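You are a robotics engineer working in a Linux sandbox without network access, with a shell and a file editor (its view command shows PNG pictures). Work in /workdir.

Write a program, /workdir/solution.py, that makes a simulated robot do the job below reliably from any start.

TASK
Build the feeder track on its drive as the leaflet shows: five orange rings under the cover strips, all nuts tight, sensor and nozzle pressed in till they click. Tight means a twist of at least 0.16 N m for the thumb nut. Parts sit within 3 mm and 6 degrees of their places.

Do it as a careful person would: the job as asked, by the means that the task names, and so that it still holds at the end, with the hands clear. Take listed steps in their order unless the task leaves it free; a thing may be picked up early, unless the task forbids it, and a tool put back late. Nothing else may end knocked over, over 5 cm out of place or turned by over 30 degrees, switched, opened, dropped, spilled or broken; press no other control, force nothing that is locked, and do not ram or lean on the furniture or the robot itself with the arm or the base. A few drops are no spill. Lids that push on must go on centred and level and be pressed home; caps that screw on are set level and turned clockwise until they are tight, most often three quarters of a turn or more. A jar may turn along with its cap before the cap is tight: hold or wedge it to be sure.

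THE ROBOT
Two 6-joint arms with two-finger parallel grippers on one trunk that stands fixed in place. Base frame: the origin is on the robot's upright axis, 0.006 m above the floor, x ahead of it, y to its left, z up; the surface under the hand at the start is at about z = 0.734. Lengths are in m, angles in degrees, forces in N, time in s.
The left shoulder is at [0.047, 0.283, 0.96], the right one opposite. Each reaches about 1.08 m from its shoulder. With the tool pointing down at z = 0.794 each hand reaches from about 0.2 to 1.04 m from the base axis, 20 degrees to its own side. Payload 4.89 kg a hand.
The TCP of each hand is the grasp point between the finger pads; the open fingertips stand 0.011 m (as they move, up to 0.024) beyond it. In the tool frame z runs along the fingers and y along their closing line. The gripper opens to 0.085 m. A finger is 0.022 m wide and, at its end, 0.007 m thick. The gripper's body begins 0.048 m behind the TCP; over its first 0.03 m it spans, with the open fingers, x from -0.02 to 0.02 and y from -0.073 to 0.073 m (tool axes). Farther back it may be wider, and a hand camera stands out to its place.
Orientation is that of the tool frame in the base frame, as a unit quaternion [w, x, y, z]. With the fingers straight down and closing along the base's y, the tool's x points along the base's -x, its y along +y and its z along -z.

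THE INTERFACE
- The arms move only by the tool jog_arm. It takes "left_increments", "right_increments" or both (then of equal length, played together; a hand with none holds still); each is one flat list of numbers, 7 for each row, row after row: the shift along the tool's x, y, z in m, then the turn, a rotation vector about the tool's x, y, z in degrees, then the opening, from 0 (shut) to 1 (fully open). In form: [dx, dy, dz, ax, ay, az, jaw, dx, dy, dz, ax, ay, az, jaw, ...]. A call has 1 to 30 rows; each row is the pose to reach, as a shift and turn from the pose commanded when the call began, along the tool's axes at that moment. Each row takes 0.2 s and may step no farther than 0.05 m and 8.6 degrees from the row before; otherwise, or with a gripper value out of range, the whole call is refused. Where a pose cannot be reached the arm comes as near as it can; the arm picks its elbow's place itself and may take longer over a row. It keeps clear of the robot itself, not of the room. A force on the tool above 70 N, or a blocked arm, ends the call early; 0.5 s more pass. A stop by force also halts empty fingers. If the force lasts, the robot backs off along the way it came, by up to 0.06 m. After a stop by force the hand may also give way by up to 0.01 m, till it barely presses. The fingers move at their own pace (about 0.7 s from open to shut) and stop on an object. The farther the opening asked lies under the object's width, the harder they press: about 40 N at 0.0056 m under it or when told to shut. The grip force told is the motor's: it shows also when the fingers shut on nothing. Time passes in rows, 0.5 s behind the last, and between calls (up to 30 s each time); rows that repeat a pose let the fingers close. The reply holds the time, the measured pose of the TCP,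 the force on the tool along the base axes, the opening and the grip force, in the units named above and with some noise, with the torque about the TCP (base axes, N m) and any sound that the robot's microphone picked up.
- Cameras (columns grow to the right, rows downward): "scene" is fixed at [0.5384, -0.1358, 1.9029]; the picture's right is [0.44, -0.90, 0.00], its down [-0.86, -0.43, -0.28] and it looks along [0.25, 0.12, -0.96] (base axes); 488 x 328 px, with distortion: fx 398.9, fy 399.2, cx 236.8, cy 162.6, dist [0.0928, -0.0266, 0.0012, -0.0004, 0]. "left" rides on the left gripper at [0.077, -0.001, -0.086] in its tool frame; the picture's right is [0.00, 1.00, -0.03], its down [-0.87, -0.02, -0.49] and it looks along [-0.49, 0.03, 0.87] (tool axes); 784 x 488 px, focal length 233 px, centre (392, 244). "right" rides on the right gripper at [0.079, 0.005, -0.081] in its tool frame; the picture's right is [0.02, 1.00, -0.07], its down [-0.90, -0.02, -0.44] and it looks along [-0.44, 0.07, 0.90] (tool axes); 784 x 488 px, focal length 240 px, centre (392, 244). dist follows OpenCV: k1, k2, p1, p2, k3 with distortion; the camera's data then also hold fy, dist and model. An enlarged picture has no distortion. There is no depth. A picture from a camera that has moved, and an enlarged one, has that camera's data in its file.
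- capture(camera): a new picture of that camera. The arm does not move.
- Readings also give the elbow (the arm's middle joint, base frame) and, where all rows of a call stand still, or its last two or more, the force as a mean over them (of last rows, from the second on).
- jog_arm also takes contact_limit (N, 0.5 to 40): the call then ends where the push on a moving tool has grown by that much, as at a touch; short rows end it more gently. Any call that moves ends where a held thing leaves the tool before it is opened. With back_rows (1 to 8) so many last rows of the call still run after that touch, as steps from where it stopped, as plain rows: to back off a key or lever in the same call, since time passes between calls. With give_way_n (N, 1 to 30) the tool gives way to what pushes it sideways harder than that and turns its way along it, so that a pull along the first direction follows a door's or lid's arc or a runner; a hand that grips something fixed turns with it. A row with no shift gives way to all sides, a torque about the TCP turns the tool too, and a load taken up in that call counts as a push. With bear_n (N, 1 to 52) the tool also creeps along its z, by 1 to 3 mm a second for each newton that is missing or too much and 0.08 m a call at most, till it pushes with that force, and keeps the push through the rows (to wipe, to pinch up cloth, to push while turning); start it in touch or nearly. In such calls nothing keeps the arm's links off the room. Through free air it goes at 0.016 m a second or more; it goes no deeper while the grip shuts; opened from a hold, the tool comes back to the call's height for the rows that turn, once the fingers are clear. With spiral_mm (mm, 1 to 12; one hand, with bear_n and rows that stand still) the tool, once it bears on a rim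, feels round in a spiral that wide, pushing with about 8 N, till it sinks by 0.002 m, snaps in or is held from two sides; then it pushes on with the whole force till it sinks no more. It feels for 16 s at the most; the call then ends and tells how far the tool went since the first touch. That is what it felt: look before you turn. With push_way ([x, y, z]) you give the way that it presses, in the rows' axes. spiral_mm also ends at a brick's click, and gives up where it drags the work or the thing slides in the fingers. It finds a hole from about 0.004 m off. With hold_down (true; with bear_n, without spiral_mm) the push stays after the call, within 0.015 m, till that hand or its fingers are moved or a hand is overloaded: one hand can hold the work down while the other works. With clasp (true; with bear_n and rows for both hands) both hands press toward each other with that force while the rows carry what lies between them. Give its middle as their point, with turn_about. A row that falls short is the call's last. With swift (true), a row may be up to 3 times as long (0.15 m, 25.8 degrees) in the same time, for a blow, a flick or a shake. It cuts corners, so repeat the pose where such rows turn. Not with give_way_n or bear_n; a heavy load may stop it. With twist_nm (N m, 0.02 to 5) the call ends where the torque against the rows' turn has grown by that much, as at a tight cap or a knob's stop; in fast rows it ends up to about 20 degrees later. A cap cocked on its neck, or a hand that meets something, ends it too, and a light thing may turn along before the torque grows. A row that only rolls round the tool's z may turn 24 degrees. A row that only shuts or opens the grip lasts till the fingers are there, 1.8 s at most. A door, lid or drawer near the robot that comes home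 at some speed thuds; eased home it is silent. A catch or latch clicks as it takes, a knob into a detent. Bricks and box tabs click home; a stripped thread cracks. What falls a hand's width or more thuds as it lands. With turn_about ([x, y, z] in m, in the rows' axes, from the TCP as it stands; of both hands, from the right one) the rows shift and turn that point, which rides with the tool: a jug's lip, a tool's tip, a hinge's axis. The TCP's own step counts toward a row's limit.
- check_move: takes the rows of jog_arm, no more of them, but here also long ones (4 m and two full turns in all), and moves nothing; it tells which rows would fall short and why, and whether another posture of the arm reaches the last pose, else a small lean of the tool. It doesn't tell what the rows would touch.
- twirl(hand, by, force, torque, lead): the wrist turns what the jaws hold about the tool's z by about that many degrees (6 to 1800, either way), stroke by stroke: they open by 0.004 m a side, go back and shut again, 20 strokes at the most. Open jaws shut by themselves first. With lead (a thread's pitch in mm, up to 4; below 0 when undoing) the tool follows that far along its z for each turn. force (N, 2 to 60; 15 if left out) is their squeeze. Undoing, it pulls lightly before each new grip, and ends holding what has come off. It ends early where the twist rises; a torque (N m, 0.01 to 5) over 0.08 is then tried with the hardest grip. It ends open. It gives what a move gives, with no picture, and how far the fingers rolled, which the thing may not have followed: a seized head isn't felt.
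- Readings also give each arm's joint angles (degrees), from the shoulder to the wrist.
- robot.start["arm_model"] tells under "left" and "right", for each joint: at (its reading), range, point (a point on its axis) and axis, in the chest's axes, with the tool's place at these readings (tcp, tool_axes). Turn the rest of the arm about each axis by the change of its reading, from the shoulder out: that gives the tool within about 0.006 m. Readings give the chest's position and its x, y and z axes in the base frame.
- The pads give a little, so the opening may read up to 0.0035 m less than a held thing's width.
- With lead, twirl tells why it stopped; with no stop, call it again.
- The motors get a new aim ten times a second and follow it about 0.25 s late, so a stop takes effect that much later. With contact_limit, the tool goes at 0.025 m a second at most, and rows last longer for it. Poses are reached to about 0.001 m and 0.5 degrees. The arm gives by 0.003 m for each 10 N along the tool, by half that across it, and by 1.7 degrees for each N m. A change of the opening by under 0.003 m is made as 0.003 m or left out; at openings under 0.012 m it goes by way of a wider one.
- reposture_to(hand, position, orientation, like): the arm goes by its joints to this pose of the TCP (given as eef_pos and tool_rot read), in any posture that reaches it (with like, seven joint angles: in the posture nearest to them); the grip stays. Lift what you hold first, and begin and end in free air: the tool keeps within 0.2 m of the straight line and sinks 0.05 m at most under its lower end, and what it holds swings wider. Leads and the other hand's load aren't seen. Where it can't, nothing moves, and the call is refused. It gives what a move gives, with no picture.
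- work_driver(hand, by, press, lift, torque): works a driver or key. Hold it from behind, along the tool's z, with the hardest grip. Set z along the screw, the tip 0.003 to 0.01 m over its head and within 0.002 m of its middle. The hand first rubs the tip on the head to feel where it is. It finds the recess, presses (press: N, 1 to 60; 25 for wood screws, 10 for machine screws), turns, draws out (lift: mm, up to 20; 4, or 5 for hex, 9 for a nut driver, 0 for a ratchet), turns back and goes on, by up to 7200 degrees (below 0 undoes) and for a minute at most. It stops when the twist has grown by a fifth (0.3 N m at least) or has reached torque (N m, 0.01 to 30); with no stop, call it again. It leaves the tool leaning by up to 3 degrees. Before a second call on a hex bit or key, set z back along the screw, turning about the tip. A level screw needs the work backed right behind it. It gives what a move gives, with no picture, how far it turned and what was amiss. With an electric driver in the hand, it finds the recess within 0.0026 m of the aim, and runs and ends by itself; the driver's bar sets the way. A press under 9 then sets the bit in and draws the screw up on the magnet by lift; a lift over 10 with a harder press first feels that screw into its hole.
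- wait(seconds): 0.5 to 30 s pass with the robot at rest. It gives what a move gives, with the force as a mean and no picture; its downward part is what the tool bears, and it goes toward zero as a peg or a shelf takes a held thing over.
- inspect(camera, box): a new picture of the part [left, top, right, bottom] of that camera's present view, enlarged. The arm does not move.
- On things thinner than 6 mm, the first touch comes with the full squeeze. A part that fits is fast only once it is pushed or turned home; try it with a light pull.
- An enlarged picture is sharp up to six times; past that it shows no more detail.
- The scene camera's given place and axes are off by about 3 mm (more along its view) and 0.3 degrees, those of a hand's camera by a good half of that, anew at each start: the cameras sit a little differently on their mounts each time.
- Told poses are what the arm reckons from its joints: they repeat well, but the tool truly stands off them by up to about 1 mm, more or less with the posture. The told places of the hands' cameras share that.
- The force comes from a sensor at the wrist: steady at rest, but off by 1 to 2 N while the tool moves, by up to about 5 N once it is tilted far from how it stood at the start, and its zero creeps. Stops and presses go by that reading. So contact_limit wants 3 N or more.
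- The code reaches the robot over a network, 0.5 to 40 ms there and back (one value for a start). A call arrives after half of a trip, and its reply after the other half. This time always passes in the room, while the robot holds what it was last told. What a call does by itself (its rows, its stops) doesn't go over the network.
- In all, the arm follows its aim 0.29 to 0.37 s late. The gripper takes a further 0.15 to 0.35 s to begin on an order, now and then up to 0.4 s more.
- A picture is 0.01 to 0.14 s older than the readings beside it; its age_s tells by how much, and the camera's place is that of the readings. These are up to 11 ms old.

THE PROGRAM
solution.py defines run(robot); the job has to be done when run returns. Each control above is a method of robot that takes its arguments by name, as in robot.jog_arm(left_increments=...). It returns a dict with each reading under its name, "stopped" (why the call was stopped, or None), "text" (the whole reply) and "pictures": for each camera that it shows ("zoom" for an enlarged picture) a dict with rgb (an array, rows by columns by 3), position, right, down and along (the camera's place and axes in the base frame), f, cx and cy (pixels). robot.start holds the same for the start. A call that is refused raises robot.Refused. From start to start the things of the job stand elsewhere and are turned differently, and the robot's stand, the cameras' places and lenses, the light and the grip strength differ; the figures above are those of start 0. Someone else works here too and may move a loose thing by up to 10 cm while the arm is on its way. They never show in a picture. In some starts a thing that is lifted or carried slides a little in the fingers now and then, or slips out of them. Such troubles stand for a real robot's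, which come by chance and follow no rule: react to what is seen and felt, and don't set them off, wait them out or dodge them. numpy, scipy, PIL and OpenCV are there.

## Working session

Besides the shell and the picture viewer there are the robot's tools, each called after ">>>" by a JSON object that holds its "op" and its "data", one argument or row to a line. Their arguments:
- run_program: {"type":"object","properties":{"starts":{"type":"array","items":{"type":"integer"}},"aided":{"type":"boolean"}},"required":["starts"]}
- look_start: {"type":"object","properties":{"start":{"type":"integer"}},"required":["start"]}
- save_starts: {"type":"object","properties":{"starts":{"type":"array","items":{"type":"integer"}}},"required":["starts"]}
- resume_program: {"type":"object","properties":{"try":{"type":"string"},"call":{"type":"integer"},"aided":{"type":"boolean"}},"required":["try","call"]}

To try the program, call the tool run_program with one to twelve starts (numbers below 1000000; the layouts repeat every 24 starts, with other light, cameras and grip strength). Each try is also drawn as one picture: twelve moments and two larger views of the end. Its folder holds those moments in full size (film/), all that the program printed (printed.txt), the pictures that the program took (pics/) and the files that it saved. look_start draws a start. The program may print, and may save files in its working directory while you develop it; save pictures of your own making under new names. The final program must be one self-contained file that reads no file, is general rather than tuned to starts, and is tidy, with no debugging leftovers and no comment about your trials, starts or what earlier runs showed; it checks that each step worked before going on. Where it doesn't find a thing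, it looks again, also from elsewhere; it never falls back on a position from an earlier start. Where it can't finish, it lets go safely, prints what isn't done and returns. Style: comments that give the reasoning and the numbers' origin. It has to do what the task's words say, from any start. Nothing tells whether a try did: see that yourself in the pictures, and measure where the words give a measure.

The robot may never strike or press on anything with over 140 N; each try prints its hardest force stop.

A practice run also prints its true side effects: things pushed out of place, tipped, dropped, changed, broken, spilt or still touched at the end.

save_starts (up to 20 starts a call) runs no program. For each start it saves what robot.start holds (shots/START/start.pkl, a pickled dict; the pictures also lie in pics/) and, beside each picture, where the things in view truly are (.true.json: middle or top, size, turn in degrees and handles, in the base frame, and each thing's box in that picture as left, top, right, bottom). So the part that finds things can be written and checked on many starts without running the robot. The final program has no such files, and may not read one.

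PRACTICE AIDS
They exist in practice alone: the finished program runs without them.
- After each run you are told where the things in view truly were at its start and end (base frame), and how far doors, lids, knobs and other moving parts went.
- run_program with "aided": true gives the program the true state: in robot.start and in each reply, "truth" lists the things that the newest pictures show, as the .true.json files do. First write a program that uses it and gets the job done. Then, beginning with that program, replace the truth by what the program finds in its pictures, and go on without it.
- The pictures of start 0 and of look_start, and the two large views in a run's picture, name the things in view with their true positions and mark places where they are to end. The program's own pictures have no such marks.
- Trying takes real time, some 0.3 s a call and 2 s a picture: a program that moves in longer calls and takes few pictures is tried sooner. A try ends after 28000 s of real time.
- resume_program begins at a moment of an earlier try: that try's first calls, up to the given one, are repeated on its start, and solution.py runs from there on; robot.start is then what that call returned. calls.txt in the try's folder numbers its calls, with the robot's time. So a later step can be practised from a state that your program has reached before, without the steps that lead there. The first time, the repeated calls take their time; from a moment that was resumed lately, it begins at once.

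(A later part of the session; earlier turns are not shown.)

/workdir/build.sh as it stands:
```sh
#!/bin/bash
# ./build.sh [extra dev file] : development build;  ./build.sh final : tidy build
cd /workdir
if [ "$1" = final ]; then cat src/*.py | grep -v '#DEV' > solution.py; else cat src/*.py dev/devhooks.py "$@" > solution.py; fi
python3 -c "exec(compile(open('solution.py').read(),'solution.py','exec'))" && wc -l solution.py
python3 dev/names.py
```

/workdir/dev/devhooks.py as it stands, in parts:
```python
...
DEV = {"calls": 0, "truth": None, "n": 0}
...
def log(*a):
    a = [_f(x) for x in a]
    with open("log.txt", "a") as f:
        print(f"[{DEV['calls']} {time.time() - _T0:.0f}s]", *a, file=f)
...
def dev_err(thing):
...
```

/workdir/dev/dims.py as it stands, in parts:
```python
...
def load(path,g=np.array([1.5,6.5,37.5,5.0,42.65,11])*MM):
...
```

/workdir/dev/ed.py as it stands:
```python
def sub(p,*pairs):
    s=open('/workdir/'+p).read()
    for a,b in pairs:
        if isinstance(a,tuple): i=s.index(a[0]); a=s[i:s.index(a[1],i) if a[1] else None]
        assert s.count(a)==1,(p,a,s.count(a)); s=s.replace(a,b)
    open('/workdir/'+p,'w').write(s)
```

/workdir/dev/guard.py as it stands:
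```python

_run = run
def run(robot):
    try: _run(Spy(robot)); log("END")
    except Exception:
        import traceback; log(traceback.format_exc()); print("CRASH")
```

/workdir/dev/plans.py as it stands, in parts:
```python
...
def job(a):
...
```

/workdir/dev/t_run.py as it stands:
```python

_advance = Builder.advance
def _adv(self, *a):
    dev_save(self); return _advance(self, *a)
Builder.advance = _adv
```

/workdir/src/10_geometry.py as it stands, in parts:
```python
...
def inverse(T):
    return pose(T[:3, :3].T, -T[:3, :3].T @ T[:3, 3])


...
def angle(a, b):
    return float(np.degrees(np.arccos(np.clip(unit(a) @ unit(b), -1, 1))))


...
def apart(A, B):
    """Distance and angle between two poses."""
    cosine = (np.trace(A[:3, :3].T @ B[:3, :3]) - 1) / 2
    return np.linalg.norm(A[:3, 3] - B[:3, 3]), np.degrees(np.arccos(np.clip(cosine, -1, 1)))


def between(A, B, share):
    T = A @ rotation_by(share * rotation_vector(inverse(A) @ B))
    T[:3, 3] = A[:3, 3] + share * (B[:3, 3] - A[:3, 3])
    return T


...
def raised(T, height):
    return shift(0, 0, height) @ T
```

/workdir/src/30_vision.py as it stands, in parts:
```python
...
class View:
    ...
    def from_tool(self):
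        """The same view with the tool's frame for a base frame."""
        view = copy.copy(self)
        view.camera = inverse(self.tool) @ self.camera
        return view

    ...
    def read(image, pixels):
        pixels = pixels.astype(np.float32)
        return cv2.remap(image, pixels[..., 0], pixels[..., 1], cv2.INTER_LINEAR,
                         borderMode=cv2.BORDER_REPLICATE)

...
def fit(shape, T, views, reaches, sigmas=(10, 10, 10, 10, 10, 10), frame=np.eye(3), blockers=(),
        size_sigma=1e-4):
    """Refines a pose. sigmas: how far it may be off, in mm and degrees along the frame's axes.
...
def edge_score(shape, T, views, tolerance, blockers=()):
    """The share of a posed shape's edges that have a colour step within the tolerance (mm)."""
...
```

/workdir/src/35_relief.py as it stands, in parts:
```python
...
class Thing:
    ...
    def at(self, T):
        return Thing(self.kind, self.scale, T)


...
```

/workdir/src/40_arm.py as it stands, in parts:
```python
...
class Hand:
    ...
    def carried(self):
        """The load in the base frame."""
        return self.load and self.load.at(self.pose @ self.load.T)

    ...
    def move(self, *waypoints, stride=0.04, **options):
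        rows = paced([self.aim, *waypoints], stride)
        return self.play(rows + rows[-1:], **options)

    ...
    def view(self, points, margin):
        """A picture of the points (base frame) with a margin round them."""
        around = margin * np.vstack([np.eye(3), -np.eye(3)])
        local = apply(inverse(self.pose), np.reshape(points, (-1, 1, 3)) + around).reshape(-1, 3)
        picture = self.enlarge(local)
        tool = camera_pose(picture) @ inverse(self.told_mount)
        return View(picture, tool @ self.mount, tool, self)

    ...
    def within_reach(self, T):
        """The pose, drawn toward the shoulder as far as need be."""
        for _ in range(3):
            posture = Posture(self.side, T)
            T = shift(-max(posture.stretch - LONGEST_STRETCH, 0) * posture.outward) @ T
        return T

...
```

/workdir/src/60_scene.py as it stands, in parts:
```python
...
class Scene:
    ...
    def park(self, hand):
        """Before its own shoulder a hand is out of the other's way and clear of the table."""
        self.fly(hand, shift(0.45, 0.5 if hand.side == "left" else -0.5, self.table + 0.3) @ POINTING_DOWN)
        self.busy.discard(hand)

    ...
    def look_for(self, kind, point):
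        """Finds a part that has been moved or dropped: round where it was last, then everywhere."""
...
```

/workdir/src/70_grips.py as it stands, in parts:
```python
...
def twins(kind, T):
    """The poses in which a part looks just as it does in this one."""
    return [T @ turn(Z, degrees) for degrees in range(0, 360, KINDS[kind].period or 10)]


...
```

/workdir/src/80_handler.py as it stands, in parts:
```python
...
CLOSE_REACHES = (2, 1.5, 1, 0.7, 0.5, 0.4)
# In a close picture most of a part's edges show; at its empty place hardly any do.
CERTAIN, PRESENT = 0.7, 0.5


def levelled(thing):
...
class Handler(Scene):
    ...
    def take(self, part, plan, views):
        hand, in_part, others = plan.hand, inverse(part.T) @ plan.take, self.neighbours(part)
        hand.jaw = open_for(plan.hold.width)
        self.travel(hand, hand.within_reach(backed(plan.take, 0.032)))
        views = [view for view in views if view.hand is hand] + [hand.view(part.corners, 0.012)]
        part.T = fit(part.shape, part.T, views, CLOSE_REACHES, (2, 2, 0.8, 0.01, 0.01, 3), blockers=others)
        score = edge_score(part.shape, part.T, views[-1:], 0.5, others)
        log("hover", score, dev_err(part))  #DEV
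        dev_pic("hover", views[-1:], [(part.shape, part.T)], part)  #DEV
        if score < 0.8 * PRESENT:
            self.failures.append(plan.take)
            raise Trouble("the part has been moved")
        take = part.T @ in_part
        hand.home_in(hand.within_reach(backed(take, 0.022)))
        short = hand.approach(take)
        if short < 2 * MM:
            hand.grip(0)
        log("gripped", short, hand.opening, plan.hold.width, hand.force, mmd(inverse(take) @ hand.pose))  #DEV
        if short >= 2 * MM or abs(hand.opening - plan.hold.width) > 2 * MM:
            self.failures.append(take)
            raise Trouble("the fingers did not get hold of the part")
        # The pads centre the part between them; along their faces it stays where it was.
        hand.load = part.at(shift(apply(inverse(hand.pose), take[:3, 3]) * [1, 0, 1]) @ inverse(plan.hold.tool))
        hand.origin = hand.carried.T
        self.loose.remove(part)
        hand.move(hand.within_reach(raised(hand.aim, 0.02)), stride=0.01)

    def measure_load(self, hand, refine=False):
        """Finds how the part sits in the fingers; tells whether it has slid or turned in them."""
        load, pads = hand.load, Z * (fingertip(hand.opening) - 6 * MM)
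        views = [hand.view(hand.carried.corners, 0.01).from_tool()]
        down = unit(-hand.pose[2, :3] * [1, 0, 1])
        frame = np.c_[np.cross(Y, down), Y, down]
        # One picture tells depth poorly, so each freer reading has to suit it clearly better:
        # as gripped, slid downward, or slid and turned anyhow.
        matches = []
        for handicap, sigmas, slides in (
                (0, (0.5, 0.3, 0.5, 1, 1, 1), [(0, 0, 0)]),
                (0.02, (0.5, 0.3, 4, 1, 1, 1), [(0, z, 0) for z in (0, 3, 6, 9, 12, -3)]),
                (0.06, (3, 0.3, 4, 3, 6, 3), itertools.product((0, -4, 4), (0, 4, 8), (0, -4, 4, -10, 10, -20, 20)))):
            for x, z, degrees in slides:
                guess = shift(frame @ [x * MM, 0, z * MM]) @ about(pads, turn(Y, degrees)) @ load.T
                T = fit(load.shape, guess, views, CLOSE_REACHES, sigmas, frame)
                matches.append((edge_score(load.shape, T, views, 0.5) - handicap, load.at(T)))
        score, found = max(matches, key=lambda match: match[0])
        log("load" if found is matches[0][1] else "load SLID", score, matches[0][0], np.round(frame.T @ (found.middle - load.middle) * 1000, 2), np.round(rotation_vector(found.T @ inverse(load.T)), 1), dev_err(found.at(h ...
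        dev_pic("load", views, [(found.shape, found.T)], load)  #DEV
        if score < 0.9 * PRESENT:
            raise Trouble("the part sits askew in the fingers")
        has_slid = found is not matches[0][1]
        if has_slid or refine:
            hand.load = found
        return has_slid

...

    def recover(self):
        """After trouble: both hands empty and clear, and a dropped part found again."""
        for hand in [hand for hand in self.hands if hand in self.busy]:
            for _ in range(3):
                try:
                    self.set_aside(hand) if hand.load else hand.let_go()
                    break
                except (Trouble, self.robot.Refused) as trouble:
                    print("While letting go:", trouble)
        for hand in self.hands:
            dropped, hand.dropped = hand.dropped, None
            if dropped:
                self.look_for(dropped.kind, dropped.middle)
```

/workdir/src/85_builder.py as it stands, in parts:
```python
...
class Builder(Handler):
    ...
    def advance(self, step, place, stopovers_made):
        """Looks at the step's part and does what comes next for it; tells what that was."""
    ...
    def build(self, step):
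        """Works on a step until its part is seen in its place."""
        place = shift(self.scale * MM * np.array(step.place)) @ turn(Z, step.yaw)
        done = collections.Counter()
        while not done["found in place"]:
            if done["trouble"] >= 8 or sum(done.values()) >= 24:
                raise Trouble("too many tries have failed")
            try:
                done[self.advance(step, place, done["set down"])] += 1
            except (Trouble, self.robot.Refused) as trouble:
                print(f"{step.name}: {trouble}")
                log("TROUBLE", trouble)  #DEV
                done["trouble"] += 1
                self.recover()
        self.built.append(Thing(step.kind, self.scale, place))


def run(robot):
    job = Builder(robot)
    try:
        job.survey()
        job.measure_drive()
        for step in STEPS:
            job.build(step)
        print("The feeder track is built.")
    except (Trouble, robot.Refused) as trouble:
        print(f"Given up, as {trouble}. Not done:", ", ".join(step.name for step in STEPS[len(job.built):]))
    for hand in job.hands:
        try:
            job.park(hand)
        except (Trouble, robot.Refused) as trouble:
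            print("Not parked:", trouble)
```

```bash
cd /workdir && python3 - <<'EOF'
exec(open('/workdir/dev/ed.py').read())
sub('src/80_handler.py',
('''        hand.move(hand.within_reach(raised(hand.aim, 0.02)), stride=0.01)

    def measure_load''','''        lay = min(twins(part.kind, inverse(hand.pose) @ part.T), key=lambda T: apart(T, hand.load.T)[1])
        hand.move(hand.within_reach(raised(hand.aim, 0.02)), stride=0.01)
        if part.shape.is_long and apart(lay, hand.load.T)[1] > 3:   # friction may keep it from turning square
            views = [hand.view(hand.carried.corners, 0.01).from_tool()]
            fits = [fit(part.shape, between(hand.load.T, lay, share), views, CLOSE_REACHES, AS_GRIPPED)
                    for share in (0, 0.5, 1)]
            log("nudge", apart(lay, hand.load.T)[1], [edge_score(part.shape, T, views, 0.5) for T in fits], [dev_err(part.at(hand.pose @ T)) for T in fits], angle(hand.carried.T[:3, 2], Z))  #DEV
            hand.load.T = max(fits, key=lambda T: edge_score(part.shape, T, views, 0.5))

    def measure_load'''),
("(0, (0.5, 0.3, 0.5, 1, 1, 1), [(0, 0, 0)]),","(0, AS_GRIPPED, [(0, 0, 0)]),"),
("CERTAIN, PRESENT = 0.7, 0.5\n","CERTAIN, PRESENT = 0.7, 0.5\nAS_GRIPPED = (0.5, 0.3, 0.5, 1, 1, 1)     # how well a grip tells a part's pose, in mm and degrees\n"),
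(("        for hand in self.hands:\n            dropped, hand.dropped",None),
'''        for hand in self.hands:
            dropped, hand.dropped = hand.dropped, None
            if dropped:
                self.look_for(dropped.kind, dropped.middle)
'''))
sub('src/85_builder.py',
(("            try:\n                done[self.advance","        self.built.append(Thing(step.kind"),
'''            try:
                if in_trouble:
                    self.recover()
                done[self.advance(step, place, done["set down"])] += 1
                in_trouble = False
            except (Trouble, self.robot.Refused) as trouble:
                print(f"{step.name}: {trouble}")
                log("TROUBLE", trouble)  #DEV
                done["trouble"] += 1
                in_trouble = True
'''),
("        done = collections.Counter()\n","        done, in_trouble = collections.Counter(), False\n"),
('''    for hand in job.hands:
        try:
            job.park(hand)''','''        job.empty_hands()
    for hand in job.hands:
        try:
            job.park(hand)'''))
sub('src/80_handler.py',
('''    def recover(self):
        """After trouble: both hands empty and clear, and a dropped part found again."""
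''','''    def empty_hands(self):
'''),
('''                    print("While letting go:", trouble)
''','''                    print("While letting go:", trouble)

    def recover(self):
        """After trouble: both hands empty and clear, and a dropped part found again."""
        self.empty_hands()
'''))
EOF
./build.sh dev/t_run.py dev/t_leaf.py dev/guard.py && time python3 dev/plans.py 24 25 26 27 28 29 30 31 32 33 34 35
```

```text
2264 solution.py
24: bed:l rai:l rai:l sto:r3/3 rin:r rin:r rin:r rin:r rin:r6/6 air:l30/30 str:l str:l nut:r nut:l nut:l nut:l noz:r53/40 sen:r49/45 12s
25: bed:l rai:l rai:l2/0 sto:r rin:r rin:r rin:r rin:r rin:r air:r str:r str:l4/0 nut:r nut:l nut:r nut:r noz:r48/45 sen:r40/55 10s
26: bed:l rai:l3/3 rai:l5/0 sto:r rin:r rin:r rin:r rin:r rin:r air:r12/12 str:r str:l4/0 nut:r16/16 nut:l nut:r nut:r noz:r43/50 sen:r54/40 10s
27: bed:(move rail [0.81 0.09 0.76])(move rail [0.88 0.26 0.75])SHOVE[-89.  10.]l30>r25/25 rai:r rai:l>r sto:r rin:r rin:r rin:r rin:r rin:r air:r str:~r16/16 str:r nut:r12/12 nut:r nut:r nut:r noz:r>r53/40 sen:r51/35 16s
28: bed:~l9/0 rai:l rai:l sto:r rin:r rin:r rin:r rin:r rin:r air:r6/6 str:r str:l6/0 nut:r nut:r nut:r nut:r noz:r53/40 sen:r54/40 11s
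29: bed:l rai:l rai:l sto:r rin:r rin:r rin:r rin:r3/3 rin:r9/9 air:r12/12 str:l5/0 str:l nut:r3/3 nut:r9/9 nut:l nut:r3/3 noz:r53/40 sen:r23/21>r49/45 13s
30: bed:l rai:l rai:l4/0 sto:l6/6 rin:r>l rin:r>l rin:r>l rin:r9/9>l rin:r16/16>l air:r16/16>l str:l3/3 str:l6/0 nut:l6/6 nut:r40/40 nut:l6/6 nut:r16/16 noz:l20/17>l53/40 sen:l49/45 26s
31: bed:l3/3 rai:l9/9 rai:l sto:r rin:r rin:r rin:r rin:r rin:r air:l str:r9/9 str:l1/3 nut:r nut:r3/3 nut:r nut:r9/9 noz:r43/50 sen:r20/1>r49/45 12s
32: bed:l rai:l rai:l sto:r20/20 rin:l rin:l rin:l rin:l9/9 rin:r>l air:l9/9 str:~l39/23>Tl str:- nut:l nut:l nut:l nut:l9/9 noz:l39/55 sen:l16/16>l49/45 15s
33: bed:l rai:l16/16 rai:l2/0 sto:r rin:r rin:r rin:r rin:r rin:r6/6 air:l str:r3/3 str:l nut:r6/6 nut:r20/20 nut:r nut:r12/12 noz:r53/40 sen:r54/40 10s
34: bed:l rai:l rai:l sto:l3/3 rin:l9/9 rin:l9/9 rin:r>l rin:r2/0>l rin:r>l air:l20/20 str:l3/0 str:l2/0 nut:l6/6 nut:l nut:l nut:l6/6 noz:r53/40 sen:r54/40 16s
35: bed:~l20/20 rai:l13/12 rai:l sto:r rin:r rin:r rin:r rin:r3/3 rin:r air:r6/6 str:l19/20 str:l nut:r nut:r6/6 nut:r nut:r16/16 noz:r15/12>r53/40 sen:r49/45 12s
real	1m22.723s
user	2m40.000s
sys	0m1.040s
```

>>> {"op": "run_program", "data": {
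  "starts": [48,49,50,51,52,53,54,55,56,57,58,59],
  "aided": true
}}

```text
start 48: the simulator could not run this start; take another

start 49: the simulator could not run this start; take another

start 50: the simulator could not run this start; take another

start 51: the simulator could not run this start; take another

start 52: the program did not end by itself; ended at 112 s after 57 calls; force stops 0; side effects: none; picture: runs/022_start52/film.png
truly, at the start (base frame, m): track bed middle [1.008, 0.333, 0.754], turned 93.0 degrees; guide rail middle [0.946, 0.292, 0.755], turned 99.0 degrees; cover strip middle [0.68, 0.098, 0.746], turned 81.0 degrees; guide rail middle [0.9, 0.298, 0.755], turned 102.0 degrees; cover strip middle [0.743, 0.295, 0.754], turned 166.0 degrees; stop block middle [0.655, -0.369, 0.753], turned -103.0 degrees; air block middle [0.932, -0.107, 0.753], turned 124.0 degrees; trial ring middle [0.772, -0.278, 0.754], turned 92.0 degrees; trial ring middle [0.767, -0.333, 0.754], turned 92.0 degrees; trial ring middle [0.778, -0.38, 0.754], turned 85.0 degrees; trial ring middle [0.763, -0.425, 0.754], turned 91.0 degrees; trial ring middle [0.782, -0.476, 0.754], turned 82.0 degrees; queue sensor middle [0.606, -0.516, 0.745], turned -139.0 degrees; blast nozzle middle [0.597, -0.365, 0.745], turned 117.0 degrees; thumb nut middle [0.647, -0.232, 0.746], turned -98.0 degrees; thumb nut middle [0.73, 0.071, 0.746], turned -17.0 degrees
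truly, at the end (base frame, m): track bed middle [1.008, 0.333, 0.754], turned 93.0 degrees; guide rail middle [0.946, 0.292, 0.755], turned 99.0 degrees; cover strip middle [0.68, 0.098, 0.746], turned 81.0 degrees; guide rail middle [0.9, 0.298, 0.755], turned 102.0 degrees; cover strip middle [0.743, 0.295, 0.754], turned 166.0 degrees; stop block middle [0.655, -0.369, 0.753], turned -103.0 degrees; air block middle [0.932, -0.107, 0.753], turned 124.0 degrees; trial ring middle [0.772, -0.278, 0.754], turned 92.0 degrees; trial ring middle [0.767, -0.333, 0.754], turned 92.0 degrees; trial ring middle [0.778, -0.38, 0.754], turned 85.0 degrees; trial ring middle [0.763, -0.425, 0.754], turned 91.0 degrees; trial ring middle [0.782, -0.476, 0.754], turned 82.0 degrees; queue sensor middle [0.606, -0.516, 0.745], turned -139.0 degrees; blast nozzle middle [0.597, -0.365, 0.745], turned 117.0 degrees; thumb nut middle [0.647, -0.232, 0.746], turned -98.0 degrees; thumb nut middle [0.73, 0.071, 0.746], turned -17.0 degrees

start 53: the simulator could not run this start; take another

start 54: the program ran to its end; ended at 1389 s after 490 calls; force stops 0; side effects: none; picture: runs/022_start54/film.png
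truly, at the start (base frame, m): track bed middle [0.903, 0.412, 0.76], turned -78.0 degrees; guide rail middle [0.819, 0.381, 0.761], turned -76.0 degrees; cover strip middle [0.654, 0.478, 0.76], turned -38.0 degrees; guide rail middle [0.753, 0.406, 0.761], turned -99.0 degrees; cover strip middle [0.653, 0.271, 0.755], turned 41.0 degrees; stop block middle [0.754, -0.121, 0.758], turned 6.0 degrees; air block middle [1.028, -0.31, 0.758], turned -164.0 degrees; trial ring middle [0.901, -0.065, 0.761], turned 107.0 degrees; trial ring middle [0.902, -0.117, 0.761], turned -98.0 degrees; trial ring middle [0.906, -0.171, 0.761], turned -105.0 degrees; trial ring middle [0.914, -0.225, 0.761], turned 103.0 degrees; trial ring middle [0.913, -0.279, 0.761], turned 89.0 degrees; queue sensor middle [0.754, -0.049, 0.751], turned -69.0 degrees; blast nozzle middle [0.967, 0.102, 0.751], turned 82.0 degrees; thumb nut middle [0.745, 0.004, 0.752], turned 77.0 degrees; thumb nut middle [0.823, -0.285, 0.752], turned 55.0 degrees
truly, at the end (base frame, m): track bed middle [0.875, 0.11, 0.823], turned 99.0 degrees; guide rail middle [0.897, 0.114, 0.831], turned 99.0 degrees; cover strip middle [0.654, 0.478, 0.76], turned -38.0 degrees; guide rail middle [0.853, 0.107, 0.831], turned 99.0 degrees; cover strip middle [0.653, 0.271, 0.755], turned 41.0 degrees; stop block middle [0.889, 0.021, 0.833], turned 100.0 degrees; air block middle [1.028, -0.31, 0.758], turned -164.0 degrees; trial ring middle [0.886, 0.047, 0.83], turned 171.0 degrees; trial ring middle [0.88, 0.079, 0.83], turned -85.0 degrees; trial ring middle [0.875, 0.111, 0.83], turned -80.0 degrees; trial ring middle [0.766, 0.104, 0.747], turned 69.0 degrees; trial ring middle [0.869, 0.143, 0.83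], turned 99.0 degrees; queue sensor middle [0.754, -0.049, 0.751], turned -69.0 degrees; blast nozzle middle [0.967, 0.102, 0.751], turned 82.0 degrees; thumb nut middle [0.745, 0.004, 0.752], turned 77.0 degrees; thumb nut middle [0.823, -0.285, 0.752], turned 55.0 degrees
bed: the fingers did not get hold of the part
bed: the fingers did not get hold of the part
bed: the fingers did not get hold of the part
bed: the fingers did not get hold of the part
ring 4: a part slipped out of the fingers
ring 4: no hand can get at the part
ring 5: no hand can get at the part
ring 5: no hand can get at the part
ring 5: no hand can get at the part
ring 5: no hand can get at the part
ring 5: no hand can get at the part
ring 5: no hand can get at the part
ring 5: no hand can get at the part
ring 5: no hand can get at the part
Given up, as too many tries have failed. Not done: ring 5, air block, cover strip 1, cover strip 2, thumb nut 1, thumb nut 2, thumb nut 3, thumb nut 4, nozzle, sensor

start 55: the program did not end by itself; ended at 130 s after 59 calls; force stops 0; side effects: none; picture: runs/022_start55/film.png
truly, at the start (base frame, m): track bed middle [0.961, 0.266, 0.757], turned 99.0 degrees; guide rail middle [0.88, 0.262, 0.758], turned 83.0 degrees; cover strip middle [0.761, 0.026, 0.748], turned 77.0 degrees; guide rail middle [0.813, 0.279, 0.758], turned 73.0 degrees; cover strip middle [0.75, 0.358, 0.757], turned 112.0 degrees; stop block middle [0.845, -0.555, 0.754], turned 96.0 degrees; air block middle [0.764, -0.12, 0.754], turned -33.0 degrees; trial ring middle [0.858, -0.241, 0.757], turned 90.0 degrees; trial ring middle [0.854, -0.287, 0.757], turned 107.0 degrees; trial ring middle [0.846, -0.336, 0.757], turned 80.0 degrees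; trial ring middle [0.841, -0.391, 0.757], turned 75.0 degrees; trial ring middle [0.84, -0.436, 0.757], turned 90.0 degrees; queue sensor middle [0.96, -0.047, 0.747], turned 60.0 degrees; blast nozzle middle [0.656, -0.175, 0.747], turned 98.0 degrees; thumb nut middle [0.722, -0.417, 0.748], turned 49.0 degrees; thumb nut middle [0.779, -0.344, 0.748], turned -26.0 degrees
truly, at the end (base frame, m): track bed middle [0.961, 0.266, 0.757], turned 99.0 degrees; guide rail middle [0.88, 0.262, 0.758], turned 83.0 degrees; cover strip middle [0.761, 0.026, 0.748], turned 77.0 degrees; guide rail middle [0.813, 0.279, 0.758], turned 73.0 degrees; cover strip middle [0.75, 0.358, 0.757], turned 112.0 degrees; stop block middle [0.845, -0.555, 0.754], turned 96.0 degrees; air block middle [0.764, -0.12, 0.754], turned -33.0 degrees; trial ring middle [0.858, -0.241, 0.757], turned 90.0 degrees; trial ring middle [0.854, -0.287, 0.757], turned 107.0 degrees; trial ring middle [0.846, -0.336, 0.757], turned 80.0 degrees; trial ring middle [0.841, -0.391, 0.757], turned 75.0 degrees; trial ring middle [0.84, -0.436, 0.757], turned 90.0 degrees; queue sensor middle [0.96, -0.047, 0.747], turned 60.0 degrees; blast nozzle middle [0.656, -0.175, 0.747], turned 98.0 degrees; thumb nut middle [0.722, -0.417, 0.748], turned 49.0 degrees; thumb nut middle [0.779, -0.344, 0.748], turned -26.0 degrees

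start 56: the program ran to its end; ended at 1923 s after 777 calls; force stops 0; side effects: none; picture: runs/022_start56/film.png
truly, at the start (base frame, m): track bed middle [0.83, 0.608, 0.752], turned 102.0 degrees; guide rail middle [0.758, 0.585, 0.752], turned 111.0 degrees; cover strip middle [0.714, 0.388, 0.736], turned 18.0 degrees; guide rail middle [0.699, 0.588, 0.752], turned 111.0 degrees; cover strip middle [0.532, 0.551, 0.743], turned -82.0 degrees; stop block middle [0.963, -0.168, 0.749], turned 35.0 degrees; air block middle [0.902, -0.033, 0.749], turned 76.0 degrees; trial ring middle [0.804, 0.062, 0.751], turned 105.0 degrees; trial ring middle [0.825, 0.009, 0.751], turned 132.0 degrees; trial ring middle [0.848, -0.03, 0.751], turned 117.0 degrees; trial ring middle [0.871, -0.072, 0.751], turned -69.0 degrees; trial ring middle [0.889, -0.12, 0.751], turned -75.0 degrees; queue sensor middle [0.921, 0.193, 0.742], turned 120.0 degrees; blast nozzle middle [0.907, 0.311, 0.742], turned -24.0 degrees; thumb nut middle [0.761, -0.11, 0.742], turned 154.0 degrees; thumb nut middle [0.63, 0.225, 0.742], turned -5.0 degrees
truly, at the end (base frame, m): track bed middle [0.789, 0.267, 0.814], turned 105.0 degrees; guide rail middle [0.811, 0.273, 0.822], turned -75.0 degrees; cover strip middle [0.809, 0.273, 0.835], turned 105.0 degrees; guide rail middle [0.767, 0.261, 0.822], turned -75.0 degrees; cover strip middle [0.77, 0.262, 0.835], turned -75.0 degrees; stop block middle [0.813, 0.178, 0.825], turned 105.0 degrees; air block middle [0.766, 0.356, 0.825], turned 105.0 degrees; trial ring middle [0.806, 0.203, 0.821], turned 119.0 degrees; trial ring middle [0.797, 0.235, 0.821], turned 142.0 degrees; trial ring middle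 [0.789, 0.266, 0.821], turned 135.0 degrees; trial ring middle [0.78, 0.299, 0.821], turned -110.0 degrees; trial ring middle [0.772, 0.33, 0.821], turned -61.0 degrees; queue sensor middle [0.813, 0.178, 0.847], turned -15.0 degrees; blast nozzle middle [0.766, 0.356, 0.845], turned 25.0 degrees; thumb nut middle [0.78, 0.214, 0.838], turned -1.0 degrees; thumb nut middle [0.824, 0.226, 0.838], turned -162.0 degrees
The feeder track is built.

start 57: the simulator could not run this start; take another

start 58: the program ran to its end; ended at 1003 s after 374 calls; force stops 0; side effects: none; picture: runs/022_start58/film.png
truly, at the start (base frame, m): track bed middle [0.93, 0.378, 0.754], turned -91.0 degrees; guide rail middle [0.872, 0.388, 0.754], turned 88.0 degrees; cover strip middle [0.663, 0.242, 0.749], turned 75.0 degrees; guide rail middle [0.808, 0.407, 0.754], turned 88.0 degrees; cover strip middle [0.737, 0.257, 0.75], turned -86.0 degrees; stop block middle [0.743, 0.129, 0.752], turned -34.0 degrees; air block middle [1.02, 0.166, 0.752], turned -88.0 degrees; trial ring middle [0.879, -0.051, 0.753], turned 94.0 degrees; trial ring middle [0.864, -0.099, 0.753], turned 93.0 degrees; trial ring middle [0.881, -0.155, 0.753], turned 96.0 degrees; trial ring middle [0.877, -0.215, 0.753], turned 165.0 degrees; trial ring middle [0.879, -0.265, 0.753], turned 92.0 degrees; queue sensor middle [0.712, -0.204, 0.745], turned 146.0 degrees; blast nozzle middle [0.718, -0.327, 0.744], turned -41.0 degrees; thumb nut middle [0.805, 0.028, 0.745], turned 21.0 degrees; thumb nut middle [0.665, 0.043, 0.745], turned -99.0 degrees
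truly, at the end (base frame, m): track bed middle [0.858, 0.126, 0.824], turned -85.0 degrees; guide rail middle [0.882, 0.129, 0.833], turned -85.0 degrees; cover strip middle [0.663, 0.242, 0.749], turned 75.0 degrees; guide rail middle [0.833, 0.124, 0.833], turned -85.0 degrees; cover strip middle [0.737, 0.257, 0.75], turned -86.0 degrees; stop block middle [0.867, 0.026, 0.836], turned -85.0 degrees; air block middle [1.02, 0.166, 0.752], turned -88.0 degrees; trial ring middle [0.864, 0.055, 0.832], turned 148.0 degrees; trial ring middle [0.864, -0.099, 0.753], turned 93.0 degrees; trial ring middle [0.881, -0.155, 0.753], turned 96.0 degrees; trial ring middle [0.861, 0.09, 0.832], turned 167.0 degrees; trial ring middle [0.857, 0.126, 0.832], turned 95.0 degrees; queue sensor middle [0.712, -0.204, 0.745], turned 146.0 degrees; blast nozzle middle [0.718, -0.327, 0.744], turned -41.0 degrees; thumb nut middle [0.805, 0.028, 0.745], turned 21.0 degrees; thumb nut middle [0.665, 0.043, 0.745], turned -99.0 degrees
ring 2: no hand can get at the part
ring 2: no hand can get at the part
ring 2: a part slipped out of the fingers
ring 4: no hand can get at the part
ring 4: no hand can get at the part
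ring 4: no hand can get at the part
ring 4: no hand can get at the part
ring 4: no hand can get at the part
ring 4: no hand can get at the part
ring 4: no hand can get at the part
ring 4: no hand can get at the part
Given up, as too many tries have failed. Not done: ring 4, ring 5, air block, cover strip 1, cover strip 2, thumb nut 1, thumb nut 2, thumb nut 3, thumb nut 4, nozzle, sensor

start 59: the simulator could not run this start; take another
```

```bash
cd /workdir; ls runs | grep 022; for s in 52 55; do ls runs/022_start$s; cat runs/022_start$s/printed.txt runs/022_start$s/log.txt; tail -3 runs/022_start$s/calls.txt | cut -c1-200; done; head -5 runs/022_start56/log.txt; tail -1 runs/022_start56/log.txt; free -m; nproc; cat src/50_survey.py
```

```text
022_start48
022_start49
022_start50
022_start51
022_start52
022_start53
022_start54
022_start55
022_start56
022_start57
022_start58
022_start59
calls.txt
film
film.png
log.txt
pics
printed.txt
replies.txt
solution.py
[17 22s] drive 0.29 0.9874 [ 0.7881 -0.0512  0.7546]
[26 42s] drive 0.84 1.0659 [ 0.8047 -0.0569  0.8197]
55 109.7 s inspect
56 112.3 s jog_arm
57 112.3 s inspect
calls.txt
film
film.png
log.txt
pics
printed.txt
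replies.txt
solution.py
[17 22s] drive 0.58 1.074 [ 0.8455 -0.0635  0.7706]
[26 41s] drive 0.83 0.939 [ 0.8435 -0.0653  0.8116]
57 126.9 s inspect
58 129.5 s jog_arm
59 129.5 s inspect
[17 545s] drive 0.8 0.9745 [0.7893 0.2679 0.8092]
[50 954s] found bed [1.06]
[50 961s] found rail [1.05, 0.99]
[50 970s] found holder [1.07]
[50 998s] found strip [1.08, 0.98]
[777 2611s] END
               total        used        free      shared  buff/cache   available
Mem:            3984         361        3454          13         392        3623
Swap:              0           0           0
2


# ----------------------------------------------------------------------------------------------
# Finding things. Pictures laid onto a level chart give likely places; there each way a thing can
# lie is tried against the pictures' edges, and the best is fitted.
# ----------------------------------------------------------------------------------------------

SCALES = (0.93, 0.965, 1.0, 1.035, 1.07)
RACK_SCALES = (0.86, 0.895, *SCALES, 1.105, 1.14)      # the racks vary by themselves as well
# Small parts from above, in mm: their radius, that of their hole, and the height of what shows.
PATCHES = {"ring": (16, 11, 5), "nut": (11, 0, 13), "air": (14, 0, 22), "stop": (14, 0, 22)}


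def colour_steps(tones):
    """Colour steps as complex numbers: their clarity (0..1) and twice their direction."""
    doubled = np.square((cv2.Sobel(tones, -1, 1, 0) + 1j * cv2.Sobel(tones, -1, 0, 1)) / 8).sum(-1)
    size = np.sqrt(np.abs(doubled))
    crest = np.maximum(size - 0.7 * cv2.GaussianBlur(size, (0, 0), 1.5) - 1, 0)     # no soft shadows
    return crest / (crest + CLEAR_EDGE / 2) * doubled / (np.abs(doubled) + 1e-6)


def steps_toward(steps, degrees):
    turned = steps * np.exp(-2j * np.radians(degrees))
    return np.float32(np.maximum(turned.real - 0.7 * np.abs(turned.imag), 0))


def strongest(places, count):
    """The best of (score, x, y, heading, ...) without their near twins."""
    kept = []
    for place in sorted(places, reverse=True):
        if len(kept) < count and all(np.hypot(place[1] - x, place[2] - y) > 0.012
                                     or abs(wrap(2 * (place[3] - a))) > 24 for _, x, y, a, *_ in kept):
            kept.append(place)
    return kept


class Chart:
    """A level grid over the work area, onto which pictures are laid."""

    def __init__(self, views, low=(0.35, -0.95), high=(1.30, 0.95), cell=2 * MM):
        self.views, self.low, self.cell, self.kept = views, np.array(low), cell, {}
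        self.cells = np.stack(np.meshgrid(*map(np.arange, low, high, [cell] * 2)), -1)

    def points(self, z):
        return np.dstack([self.cells, np.full(self.cells.shape[:2], z)])

    def mean(self, z, image_of, treat=lambda laid: laid):
        """The views' mean at height z; what lies straight under a camera counts most."""
        points = self.points(z)
        total, weights = np.zeros(points.shape[:2], np.complex64), np.full(points.shape[:2], 0.02)
        for view in self.views:
            rows, columns = np.nonzero(view.shows(view.project(points[::8, ::8])))
            if len(rows):
                part = tuple(slice(max(8 * at.min() - 8, 0), 8 * at.max() + 8) for at in (rows, columns))
                pixels, height = view.project(points[part]), view.eye[2] - z
                blurred = cv2.GaussianBlur(image_of(view), (0, 0), 0.4 * self.cell * view.f / height)
                weight = (height ** 2 / np.square(points[part] - view.eye).sum(-1)) ** 4
                weight *= cv2.erode(np.uint8(view.shows(pixels)), None)
                total[part] += weight * treat(view.read(blurred, pixels))
                weights[part] += weight
        return total / weights

    def edges(self, z):
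        """Colour steps that truly lie at height z add up; others fade."""
        level = round(z / (2 * MM))
        if level not in self.kept:
            self.kept[level] = np.complex64(self.mean(z, lambda view: view.tone, colour_steps))
        return self.kept[level]

    def shade(self, z, colour):
        return np.float32(self.mean(z, lambda view: view.maps[colour]).real)

    def patches(self, shade, allowed, radius, hole):
        """Places (score, x, y, heading) of round patches that stand out from their ground."""
        n = int(1.6 * radius / self.cell)
        y, x = np.mgrid[-n:n + 1, -n:n + 1] * self.cell
        r = np.hypot(x, y)
        patch = (r <= radius) & (r >= hole)
        # Against the likest half of its ground, so that the rim of a large area does not count.
        halves = [(r <= 1.6 * radius) & ~patch & (side > 0) for side in (x, -x, y, -y)]
        inside, *grounds = (cv2.filter2D(shade, -1, part / part.sum()) for part in [patch] + halves)
        score = inside - np.max(grounds, 0)
        peaks = allowed & (score > 0.07) & (score == cv2.dilate(score, np.ones((7, 7), np.uint8)))
        return [(s, x, y, 0) for s, (x, y) in zip(score[peaks], self.cells[peaks])]

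    def scan(self, edges, shade, headings, rate):
        """Places (score, x, y, heading) where rate(edges along, edges across, shade) is highest."""
        places = []
        left, top, columns, rows = cv2.boundingRect(View.grown(np.uint8(shade > 0.4), 20))
        edges, shade = (image[top:top + rows, left:left + columns] for image in (edges, shade))
        low = self.low + self.cell * np.array([left, top])
        for degrees in headings if rows else ():
            R = turn(Z, -degrees)[:2, :2]
            corners = np.array([[0, 0], [columns, 0], [0, rows], [columns, rows]]) @ R.T
            images = steps_toward(edges, degrees + 90), steps_toward(edges, degrees), shade
            score = rate(*(cv2.warpAffine(image, np.c_[R, -corners.min(0)], np.int32(np.ptp(corners, axis=0)))
                           for image in images))
            for _ in range(3):
                _, best, _, at = cv2.minMaxLoc(score)
                cv2.circle(score, at, 6, 0, -1)
                places.append((best, *(low + self.cell * (at + corners.min(0)) @ R), degrees))
        return places

    def rectangles(self, edges, shade, length, width, headings=range(0, 180, 2)):
        a, b = round(length / self.cell / 2), round(width / self.cell / 2)

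        def rate(along, across, inside):
            sides = cv2.dilate(cv2.blur(along, (2 * a + 1, 1)), np.ones((2, 1), np.uint8)) + 0.02
            ends = cv2.dilate(cv2.blur(across, (1, 2 * b - 1)), np.ones((1, 3), np.uint8)) + 0.1
            return (np.roll(sides, b, 0) * np.roll(sides, -b, 0) * np.roll(ends, a, 1)
                    * np.roll(ends, -a, 1) * cv2.blur(inside, (2 * a - 1, 2 * b - 1)) ** 2)

        return self.scan(edges, shade, headings, rate)

    def border(self, edges, shade, length, headings):
        """The pose of the best straight edge that has the shade on its left (+y) and not on its right."""
        n = round(length / self.cell)

        def rate(along, _, inside):
            band = cv2.blur(inside, (n, 15))
            return cv2.blur(along, (n, 1)) * np.roll(band, -8, 0) * (1.2 - np.roll(band, 8, 0))

        _, x, y, degrees = max(self.scan(edges, shade, headings, rate))
        return shift(x, y, 0) @ turn(Z, degrees)


def best_views(views, point, count):
    """The views that show a point most steeply."""
    showing = [view for view in views if view.shows(view.project(point), 15)]
    return sorted(showing, key=lambda view: angle(view.eye - point, Z))[:count]


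def resized(thing, views, reaches, sigmas, size_sigma, others=()):
    """The thing with its pose and its size fitted."""
    T = fit(thing.shape, thing.T, views, reaches, sigmas, blockers=others, size_sigma=size_sigma)
    grown = np.linalg.norm(T[:3, 0])
    return Thing(thing.kind, round(thing.scale * grown, 4), pose(T[:3, :3] / grown, T[:3, 3]))


def find_drive(views):
    """The drive and its edge score: by its base plate's outline first, then by all its edges."""
    # The views agree best at the height of the low things' edges, some 10 mm over the table.
    coarse, chart = Chart(views, cell=4 * MM), Chart(views)
    z = max(np.arange(0.69, 0.81, 0.005), key=lambda z: np.square(abs(coarse.edges(z))).sum())
    table = z - 0.010
    edges, grey = chart.edges(z - 0.003), chart.shade(z, "grey")
    tried = []
    for scale in SCALES:
        outlines = chart.rectangles(edges, grey, *kit_shape("drive", scale).size[:2], range(-134, -45, 2))
        for _, x, y, degrees in strongest(outlines, 3):
            drive = Thing("drive", scale, shift(x, y, table + DRIVE_HEIGHT * scale * MM) @ turn(Z, degrees))
            near = best_views(views, drive.middle, 6)
            drive = resized(drive, near, (5, 4, 3, 2, 1.5, 1), (5, 5, 8, 0.01, 0.01, 3), 3)
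            tried.append((edge_score(drive.shape, drive.T, near, 1), drive))
    return max(tried, key=lambda pair: pair[0])


def likeness(thing, views, tolerance, others=()):
    """How well a thing matches the pictures (0..1), by its edges and its colour."""
    def share(colour, points):
        shades = [view.maps[colour][view.silhouette(points) > view.hidden] for view in views]
        return sum(map(np.sum, shades)) / (sum(map(len, shades)) + 1)

    kind, outlines = KINDS[thing.kind], thing.outlines
    coloured = min(share(kind.colour, outlines) / kind.share, 1)
    if thing.kind == "nozzle":      # its blue cap tells it from a nut, and its top from its foot
        coloured = min(share("brass", outlines[:3]) / kind.share, 0.5 + 5 * share("blue", outlines[3:]), 1)
    return edge_score(thing.shape, thing.T, views, tolerance, others) * coloured


def resting(kind, scale, rotation, place):
    """A thing turned so, with its centroid over the place and its lowest point at that height."""
    shape = kit_shape(kind, scale)
    foot = [*apply(rotation, shape.centroid)[:2], apply(rotation, shape.corners)[:, 2].min()]
    return Thing(kind, scale, shift(np.subtract(place, foot)) @ rotation)


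def ways_to_lie(kind, scale, place, headings):
    for axis, degrees in KINDS[kind].lies:
        alike = KINDS[kind].period if degrees % 180 == 0 else 360
        for yaw in sorted({h % alike if alike else 0 for h in headings}):
            yield resting(kind, scale, turn(Z, yaw) @ turn(axis, degrees), place)


def ways_to_lean(thing):
    """The thing tilted every way about its middle, as where it has fallen against something."""
    if thing.shape.is_long:
        turns = [turn(Z, heading(thing.T[:3, 0]) + yaw) @ turn(Y, pitch) @ turn(X, roll)
                 for yaw in range(0, KINDS[thing.kind].period, 180)
                 for pitch in range(-30, 31, 5) for roll in range(-90, 270 if thing.kind == "strip" else 90, 20)]
    else:
        turns = [turn(Z, yaw) @ turn(X, tilt) @ turn(Z, spin) for tilt in range(0, 181, 15)
                 for yaw in np.linspace(0, 360, 1 + int(20 * np.sin(np.radians(tilt))), False)
                 for spin in range(0, KINDS[thing.kind].period or 1, 20)]
    return [thing.at(shift(thing.middle) @ R @ shift(-thing.shape.middle)) for R in turns]


def grid(x, y, z):
    """Offsets of up to so many mm along each axis, 1.5 mm apart (3 mm in height)."""
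    steps = [step * np.arange(-(span // step), span // step + 1) for span, step in zip((x, y, z), (1.5, 1.5, 3))]
    return np.array(list(itertools.product(*steps))) * MM


def recognise(guesses, views, offsets, others=(), tolerance=1.0, tilt=2):
    """Shifts each guess to where it suits the pictures, fits the best few; gives (likeness, thing)."""
    guesses = list(guesses)
    ranked = []
    for guess in guesses:
        found, count = np.zeros(len(offsets)), 5
        for view in views:
            points, _, normals = (a[::3] for a in edges_in(view, guess.shape, guess.T, others))
            found += view.rough_steps(points + offsets[:, None], normals, guesses[0].middle).sum(1)
            count += len(points)
        ranked.append((found.max() / count + 0.01 * guess.T[2, 2], guess.at(shift(offsets[found.argmax()]) @ guess.T)))
    fitted, reaches = [], (3, 2, 1.5, 1, tolerance, tolerance)
    for _, guess in sorted(ranked, key=lambda pair: -pair[0])[:4]:
        if "rack" in guess.kind:
            guess = resized(guess, views, (5, 4) + reaches, (5, 5, 0.3, 0.01, 0.01, 3), 3, others)
        else:
            guess = guess.at(fit(guess.shape, guess.T, views, reaches, (5, 5, 3, tilt, tilt, 15), blockers=others))
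        fitted.append((likeness(guess, views, tolerance, others), guess))
    # From above some things look the same either way up; in doubt they count as upright.
    return max(fitted, key=lambda pair: pair[0] + 0.015 * pair[1].T[2, 2])


def overlap(a, b):
    """Whether two things would fill the same room."""
    def inside(a, b):
        core = a.shape.centroid + 0.6 * (a.shape.skin - a.shape.centroid)
        points = apply(inverse(b.T) @ a.T, core)
        slack = 3 * MM if a.shape.is_long == b.shape.is_long and a.kind != "ring" else 0
        return np.mean(np.min([solid.depth(points) for solid in b.shape.solids], 0) < slack)
    return max(inside(a, b), inside(b, a)) > 0.25


def likely_places(kind, scale, chart, floors, allowed):
    """Places (score, x, y, heading, floor, scale) where a thing of this kind may lie."""
    colour, count = KINDS[kind].colour, KINDS[kind].count
    if not kit_shape(kind, scale).is_long:
        radius, hole, z = np.multiply(PATCHES.get(kind, (9, 0, 8)), scale * MM)
        floor = np.mean(floors)
        patches = chart.patches(chart.shade(floor + z, colour), allowed, radius, hole)
        return strongest([(*place, floor, scale) for place in patches], 8 + 3 * count)
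    places = []
    for lie in KINDS[kind].lies:
        found = []
        for floor in floors:
            slab = resting(kind, scale, turn(*lie), (0, 0, floor)).outlines[0]
            edges, shade = chart.edges(slab[:, 2].max()), chart.shade(slab[:, 2].max(), colour) * allowed
            for size in RACK_SCALES if "rack" in kind else [scale]:
                length, width, _ = np.ptp(slab, axis=0) * size / scale
                found += [(*place, floor, size) for place in chart.rectangles(edges, shade, length, width)]
        places += strongest(found, (6 if lie is UPRIGHT else 1) + 2 * count)
    return places


def find_things(kind, count, scale, chart, floors, allowed, known, phantoms):
    """The best (likeness, thing) of a kind, so many at most, that keep clear of the known things
    and are none of the phantoms, which a closer look has shown to be false."""
    matches, chosen = [], []
    is_long = kit_shape(kind, scale).is_long
    offsets = grid(3, 3, 6) if is_long else grid(9, 9, 9) if kind in PATCHES else grid(18, 18, 9)
    for _, x, y, degrees, floor, size in likely_places(kind, scale, chart, floors, allowed):
        place = np.array([x, y, floor])
        near = best_views(chart.views, place, 3)
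        if not near:
            continue
        guesses = ways_to_lie(kind, size, place, [degrees, degrees + 180] if is_long else range(0, 360, 15))
        hiding = [t for t in known if ("drive" in t.kind or "rack" in kind or t.kind == "bed")
                  and np.linalg.norm(t.middle - place) < 0.18]
        score, thing = recognise(guesses, near, offsets, hiding)
        if all(t.kind != kind or np.linalg.norm(t.middle - thing.middle) > 5 * MM for t in phantoms):
            matches.append((score / KINDS[kind].likeness, thing))
        chosen = []
        for score, thing in sorted(matches, key=lambda pair: -pair[0]):
            others = [t for t in known if "rack" not in t.kind + kind] + [t for _, t in chosen]
            if len(chosen) < count and not any(overlap(thing, t) for t in others):
                chosen.append((score, thing))
        if len(chosen) == count and chosen[-1][0] > 0.92:
            break
    log("found", kind, [round(score, 2) for score, _ in chosen])  #DEV
    return chosen
```

```bash
cd /workdir && ls runs/022_start48 runs/022_start50; cat runs/022_start48/log.txt 2>/dev/null | tail -3; head -20 runs/022_start54/log.txt | cut -c1-100; cat dev/det.py | head -40
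```

```text
runs/022_start48:
log.txt
pics
printed.txt
replies.txt
solution.py

runs/022_start50:
log.txt
pics
printed.txt
replies.txt
solution.py
[61 1077s] found stop [1.02]
[61 1081s] found air [1.04]
[61 1083s] found ring [1.03, 1.02, 1.01, 1.01, 1.01]
[17 35s] drive 0.43 1.0907 [0.8852 0.0883 0.7676]
[26 580s] drive 0.91 0.9625 [0.874  0.1104 0.818 ]
[58 974s] found bed [1.07]
[58 980s] found rail [1.05, 1.04]
[58 989s] found holder [1.13]
[58 1015s] found strip [1.08, 1.04]
[58 1036s] found big rack [1.43]
[58 1059s] found ring rack [1.04]
[58 1062s] found stop [1.11]
[58 1063s] found air [1.05]
[58 1065s] found ring [1.02, 1.01, 1.01, 1.0, 1.0]
[58 1123s] found nut [1.01, 1.0, 1.0, 1.0]
[58 1125s] found nozzle [0.94]
[58 1128s] found sensor [0.98]
[70 1156s] labels 98.2971
[70 1156s] drive 0.963 [874.11 110.52 818.1 ][  0.     0.   -80.66] 0.743
[70 1156s] === step 0 bed
[74 1161s] examine bed [0.9554] [-0.5 -0.1 -0.1] tilt 0.3 err [ 0.  -0.2  0.2] tilt 0
[74 1161s] plan left True 0.0009 0.0 0.0035
[76 1163s] hover 0.9295 err [ 0.1 -0.3  0.2] tilt 0
exec(open('/workdir/dev/lib.py').read())
def old_views(s):
    st,out=pickle.load(open(f'/workdir/data/survey_{s}.pkl','rb')); V=[]
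    for side in ('left','right'):
        M=inverse(toolpose(st,side))@campose(st['pictures'][side]); h=FH(side)
        Mt=true_mount([o[2] for o in out if o[:2]==('finger',side)],M)
        for n,sd,p in out:
            if sd==side and n=='survey':
                tool=campose(p)@inverse(M); V.append(View(p,tool@Mt,tool,h))
                if h.grey is None: h.grey=np.median(V[-1].rgb[::4,::4],axis=(0,1))
    return V
class Off(Scene):
    def __init__(s,views): s.views=views; s.hands=list({v.hand for v in views}); s.table=.75; s.loose=[]; s.built=[]; s.drive=s.leaflet=None; s.phantoms=[]; s.failures=[]
    def park(s,h): pass
    def overview(s,p,*a): v,s.views=s.views,[]; return v
def job(a):
    LOG.clear(); t0=time.time(); os.makedirs(f'/tmp/det/{a}',exist_ok=True); os.chdir(f'/tmp/det/{a}')
    s=int(a.split('start')[-1]); sc=Off(load_views(a) if 'start' in a else old_views(s)); sc.survey()
    pickle.dump(dict(n=0,cluttered=np.packbits(sc.cluttered[1]),table=sc.table,edge=sc.table_edge,drive=('drive',sc.scale,sc.drive.T),leaflet=sc.leaflet.T,loose=[(t.kind,t.scale,t.T) for t in sc.loose],built=[],hands=pickle.load(open('/workdir/runs/010_start1/state_00.pkl','rb'))['hands']),open(f'/workdir/data/state_{a}.pkl','wb'))
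    bad=[]
    if os.path.exists(f'/workdir/shots/{s}'):
      for t in truth_of(s):
        if t['name'] in KN:
            d=min([(np.linalg.norm(x.middle-t['centre']),angle(x.T[:3,2],Z)) for x in sc.loose if x.kind==KN[t['name']]],default=(9,0))
            if d[0]>0.005 or abs(d[1]-t['tilt'])>15: bad.append(f"{KN[t['name']]}:{d[0]*1000:.0f}mm/{d[1]:.0f}")
    return f'{a} {time.time()-t0:.0f}s '+' '.join(l[6:].replace(' ','').replace('0.','.') for l in LOG if l.startswith('found'))+' BAD '+str(bad)
if __name__=='__main__':
    for l in pmap(job,sys.argv[1:]): print(l,flush=True)
```

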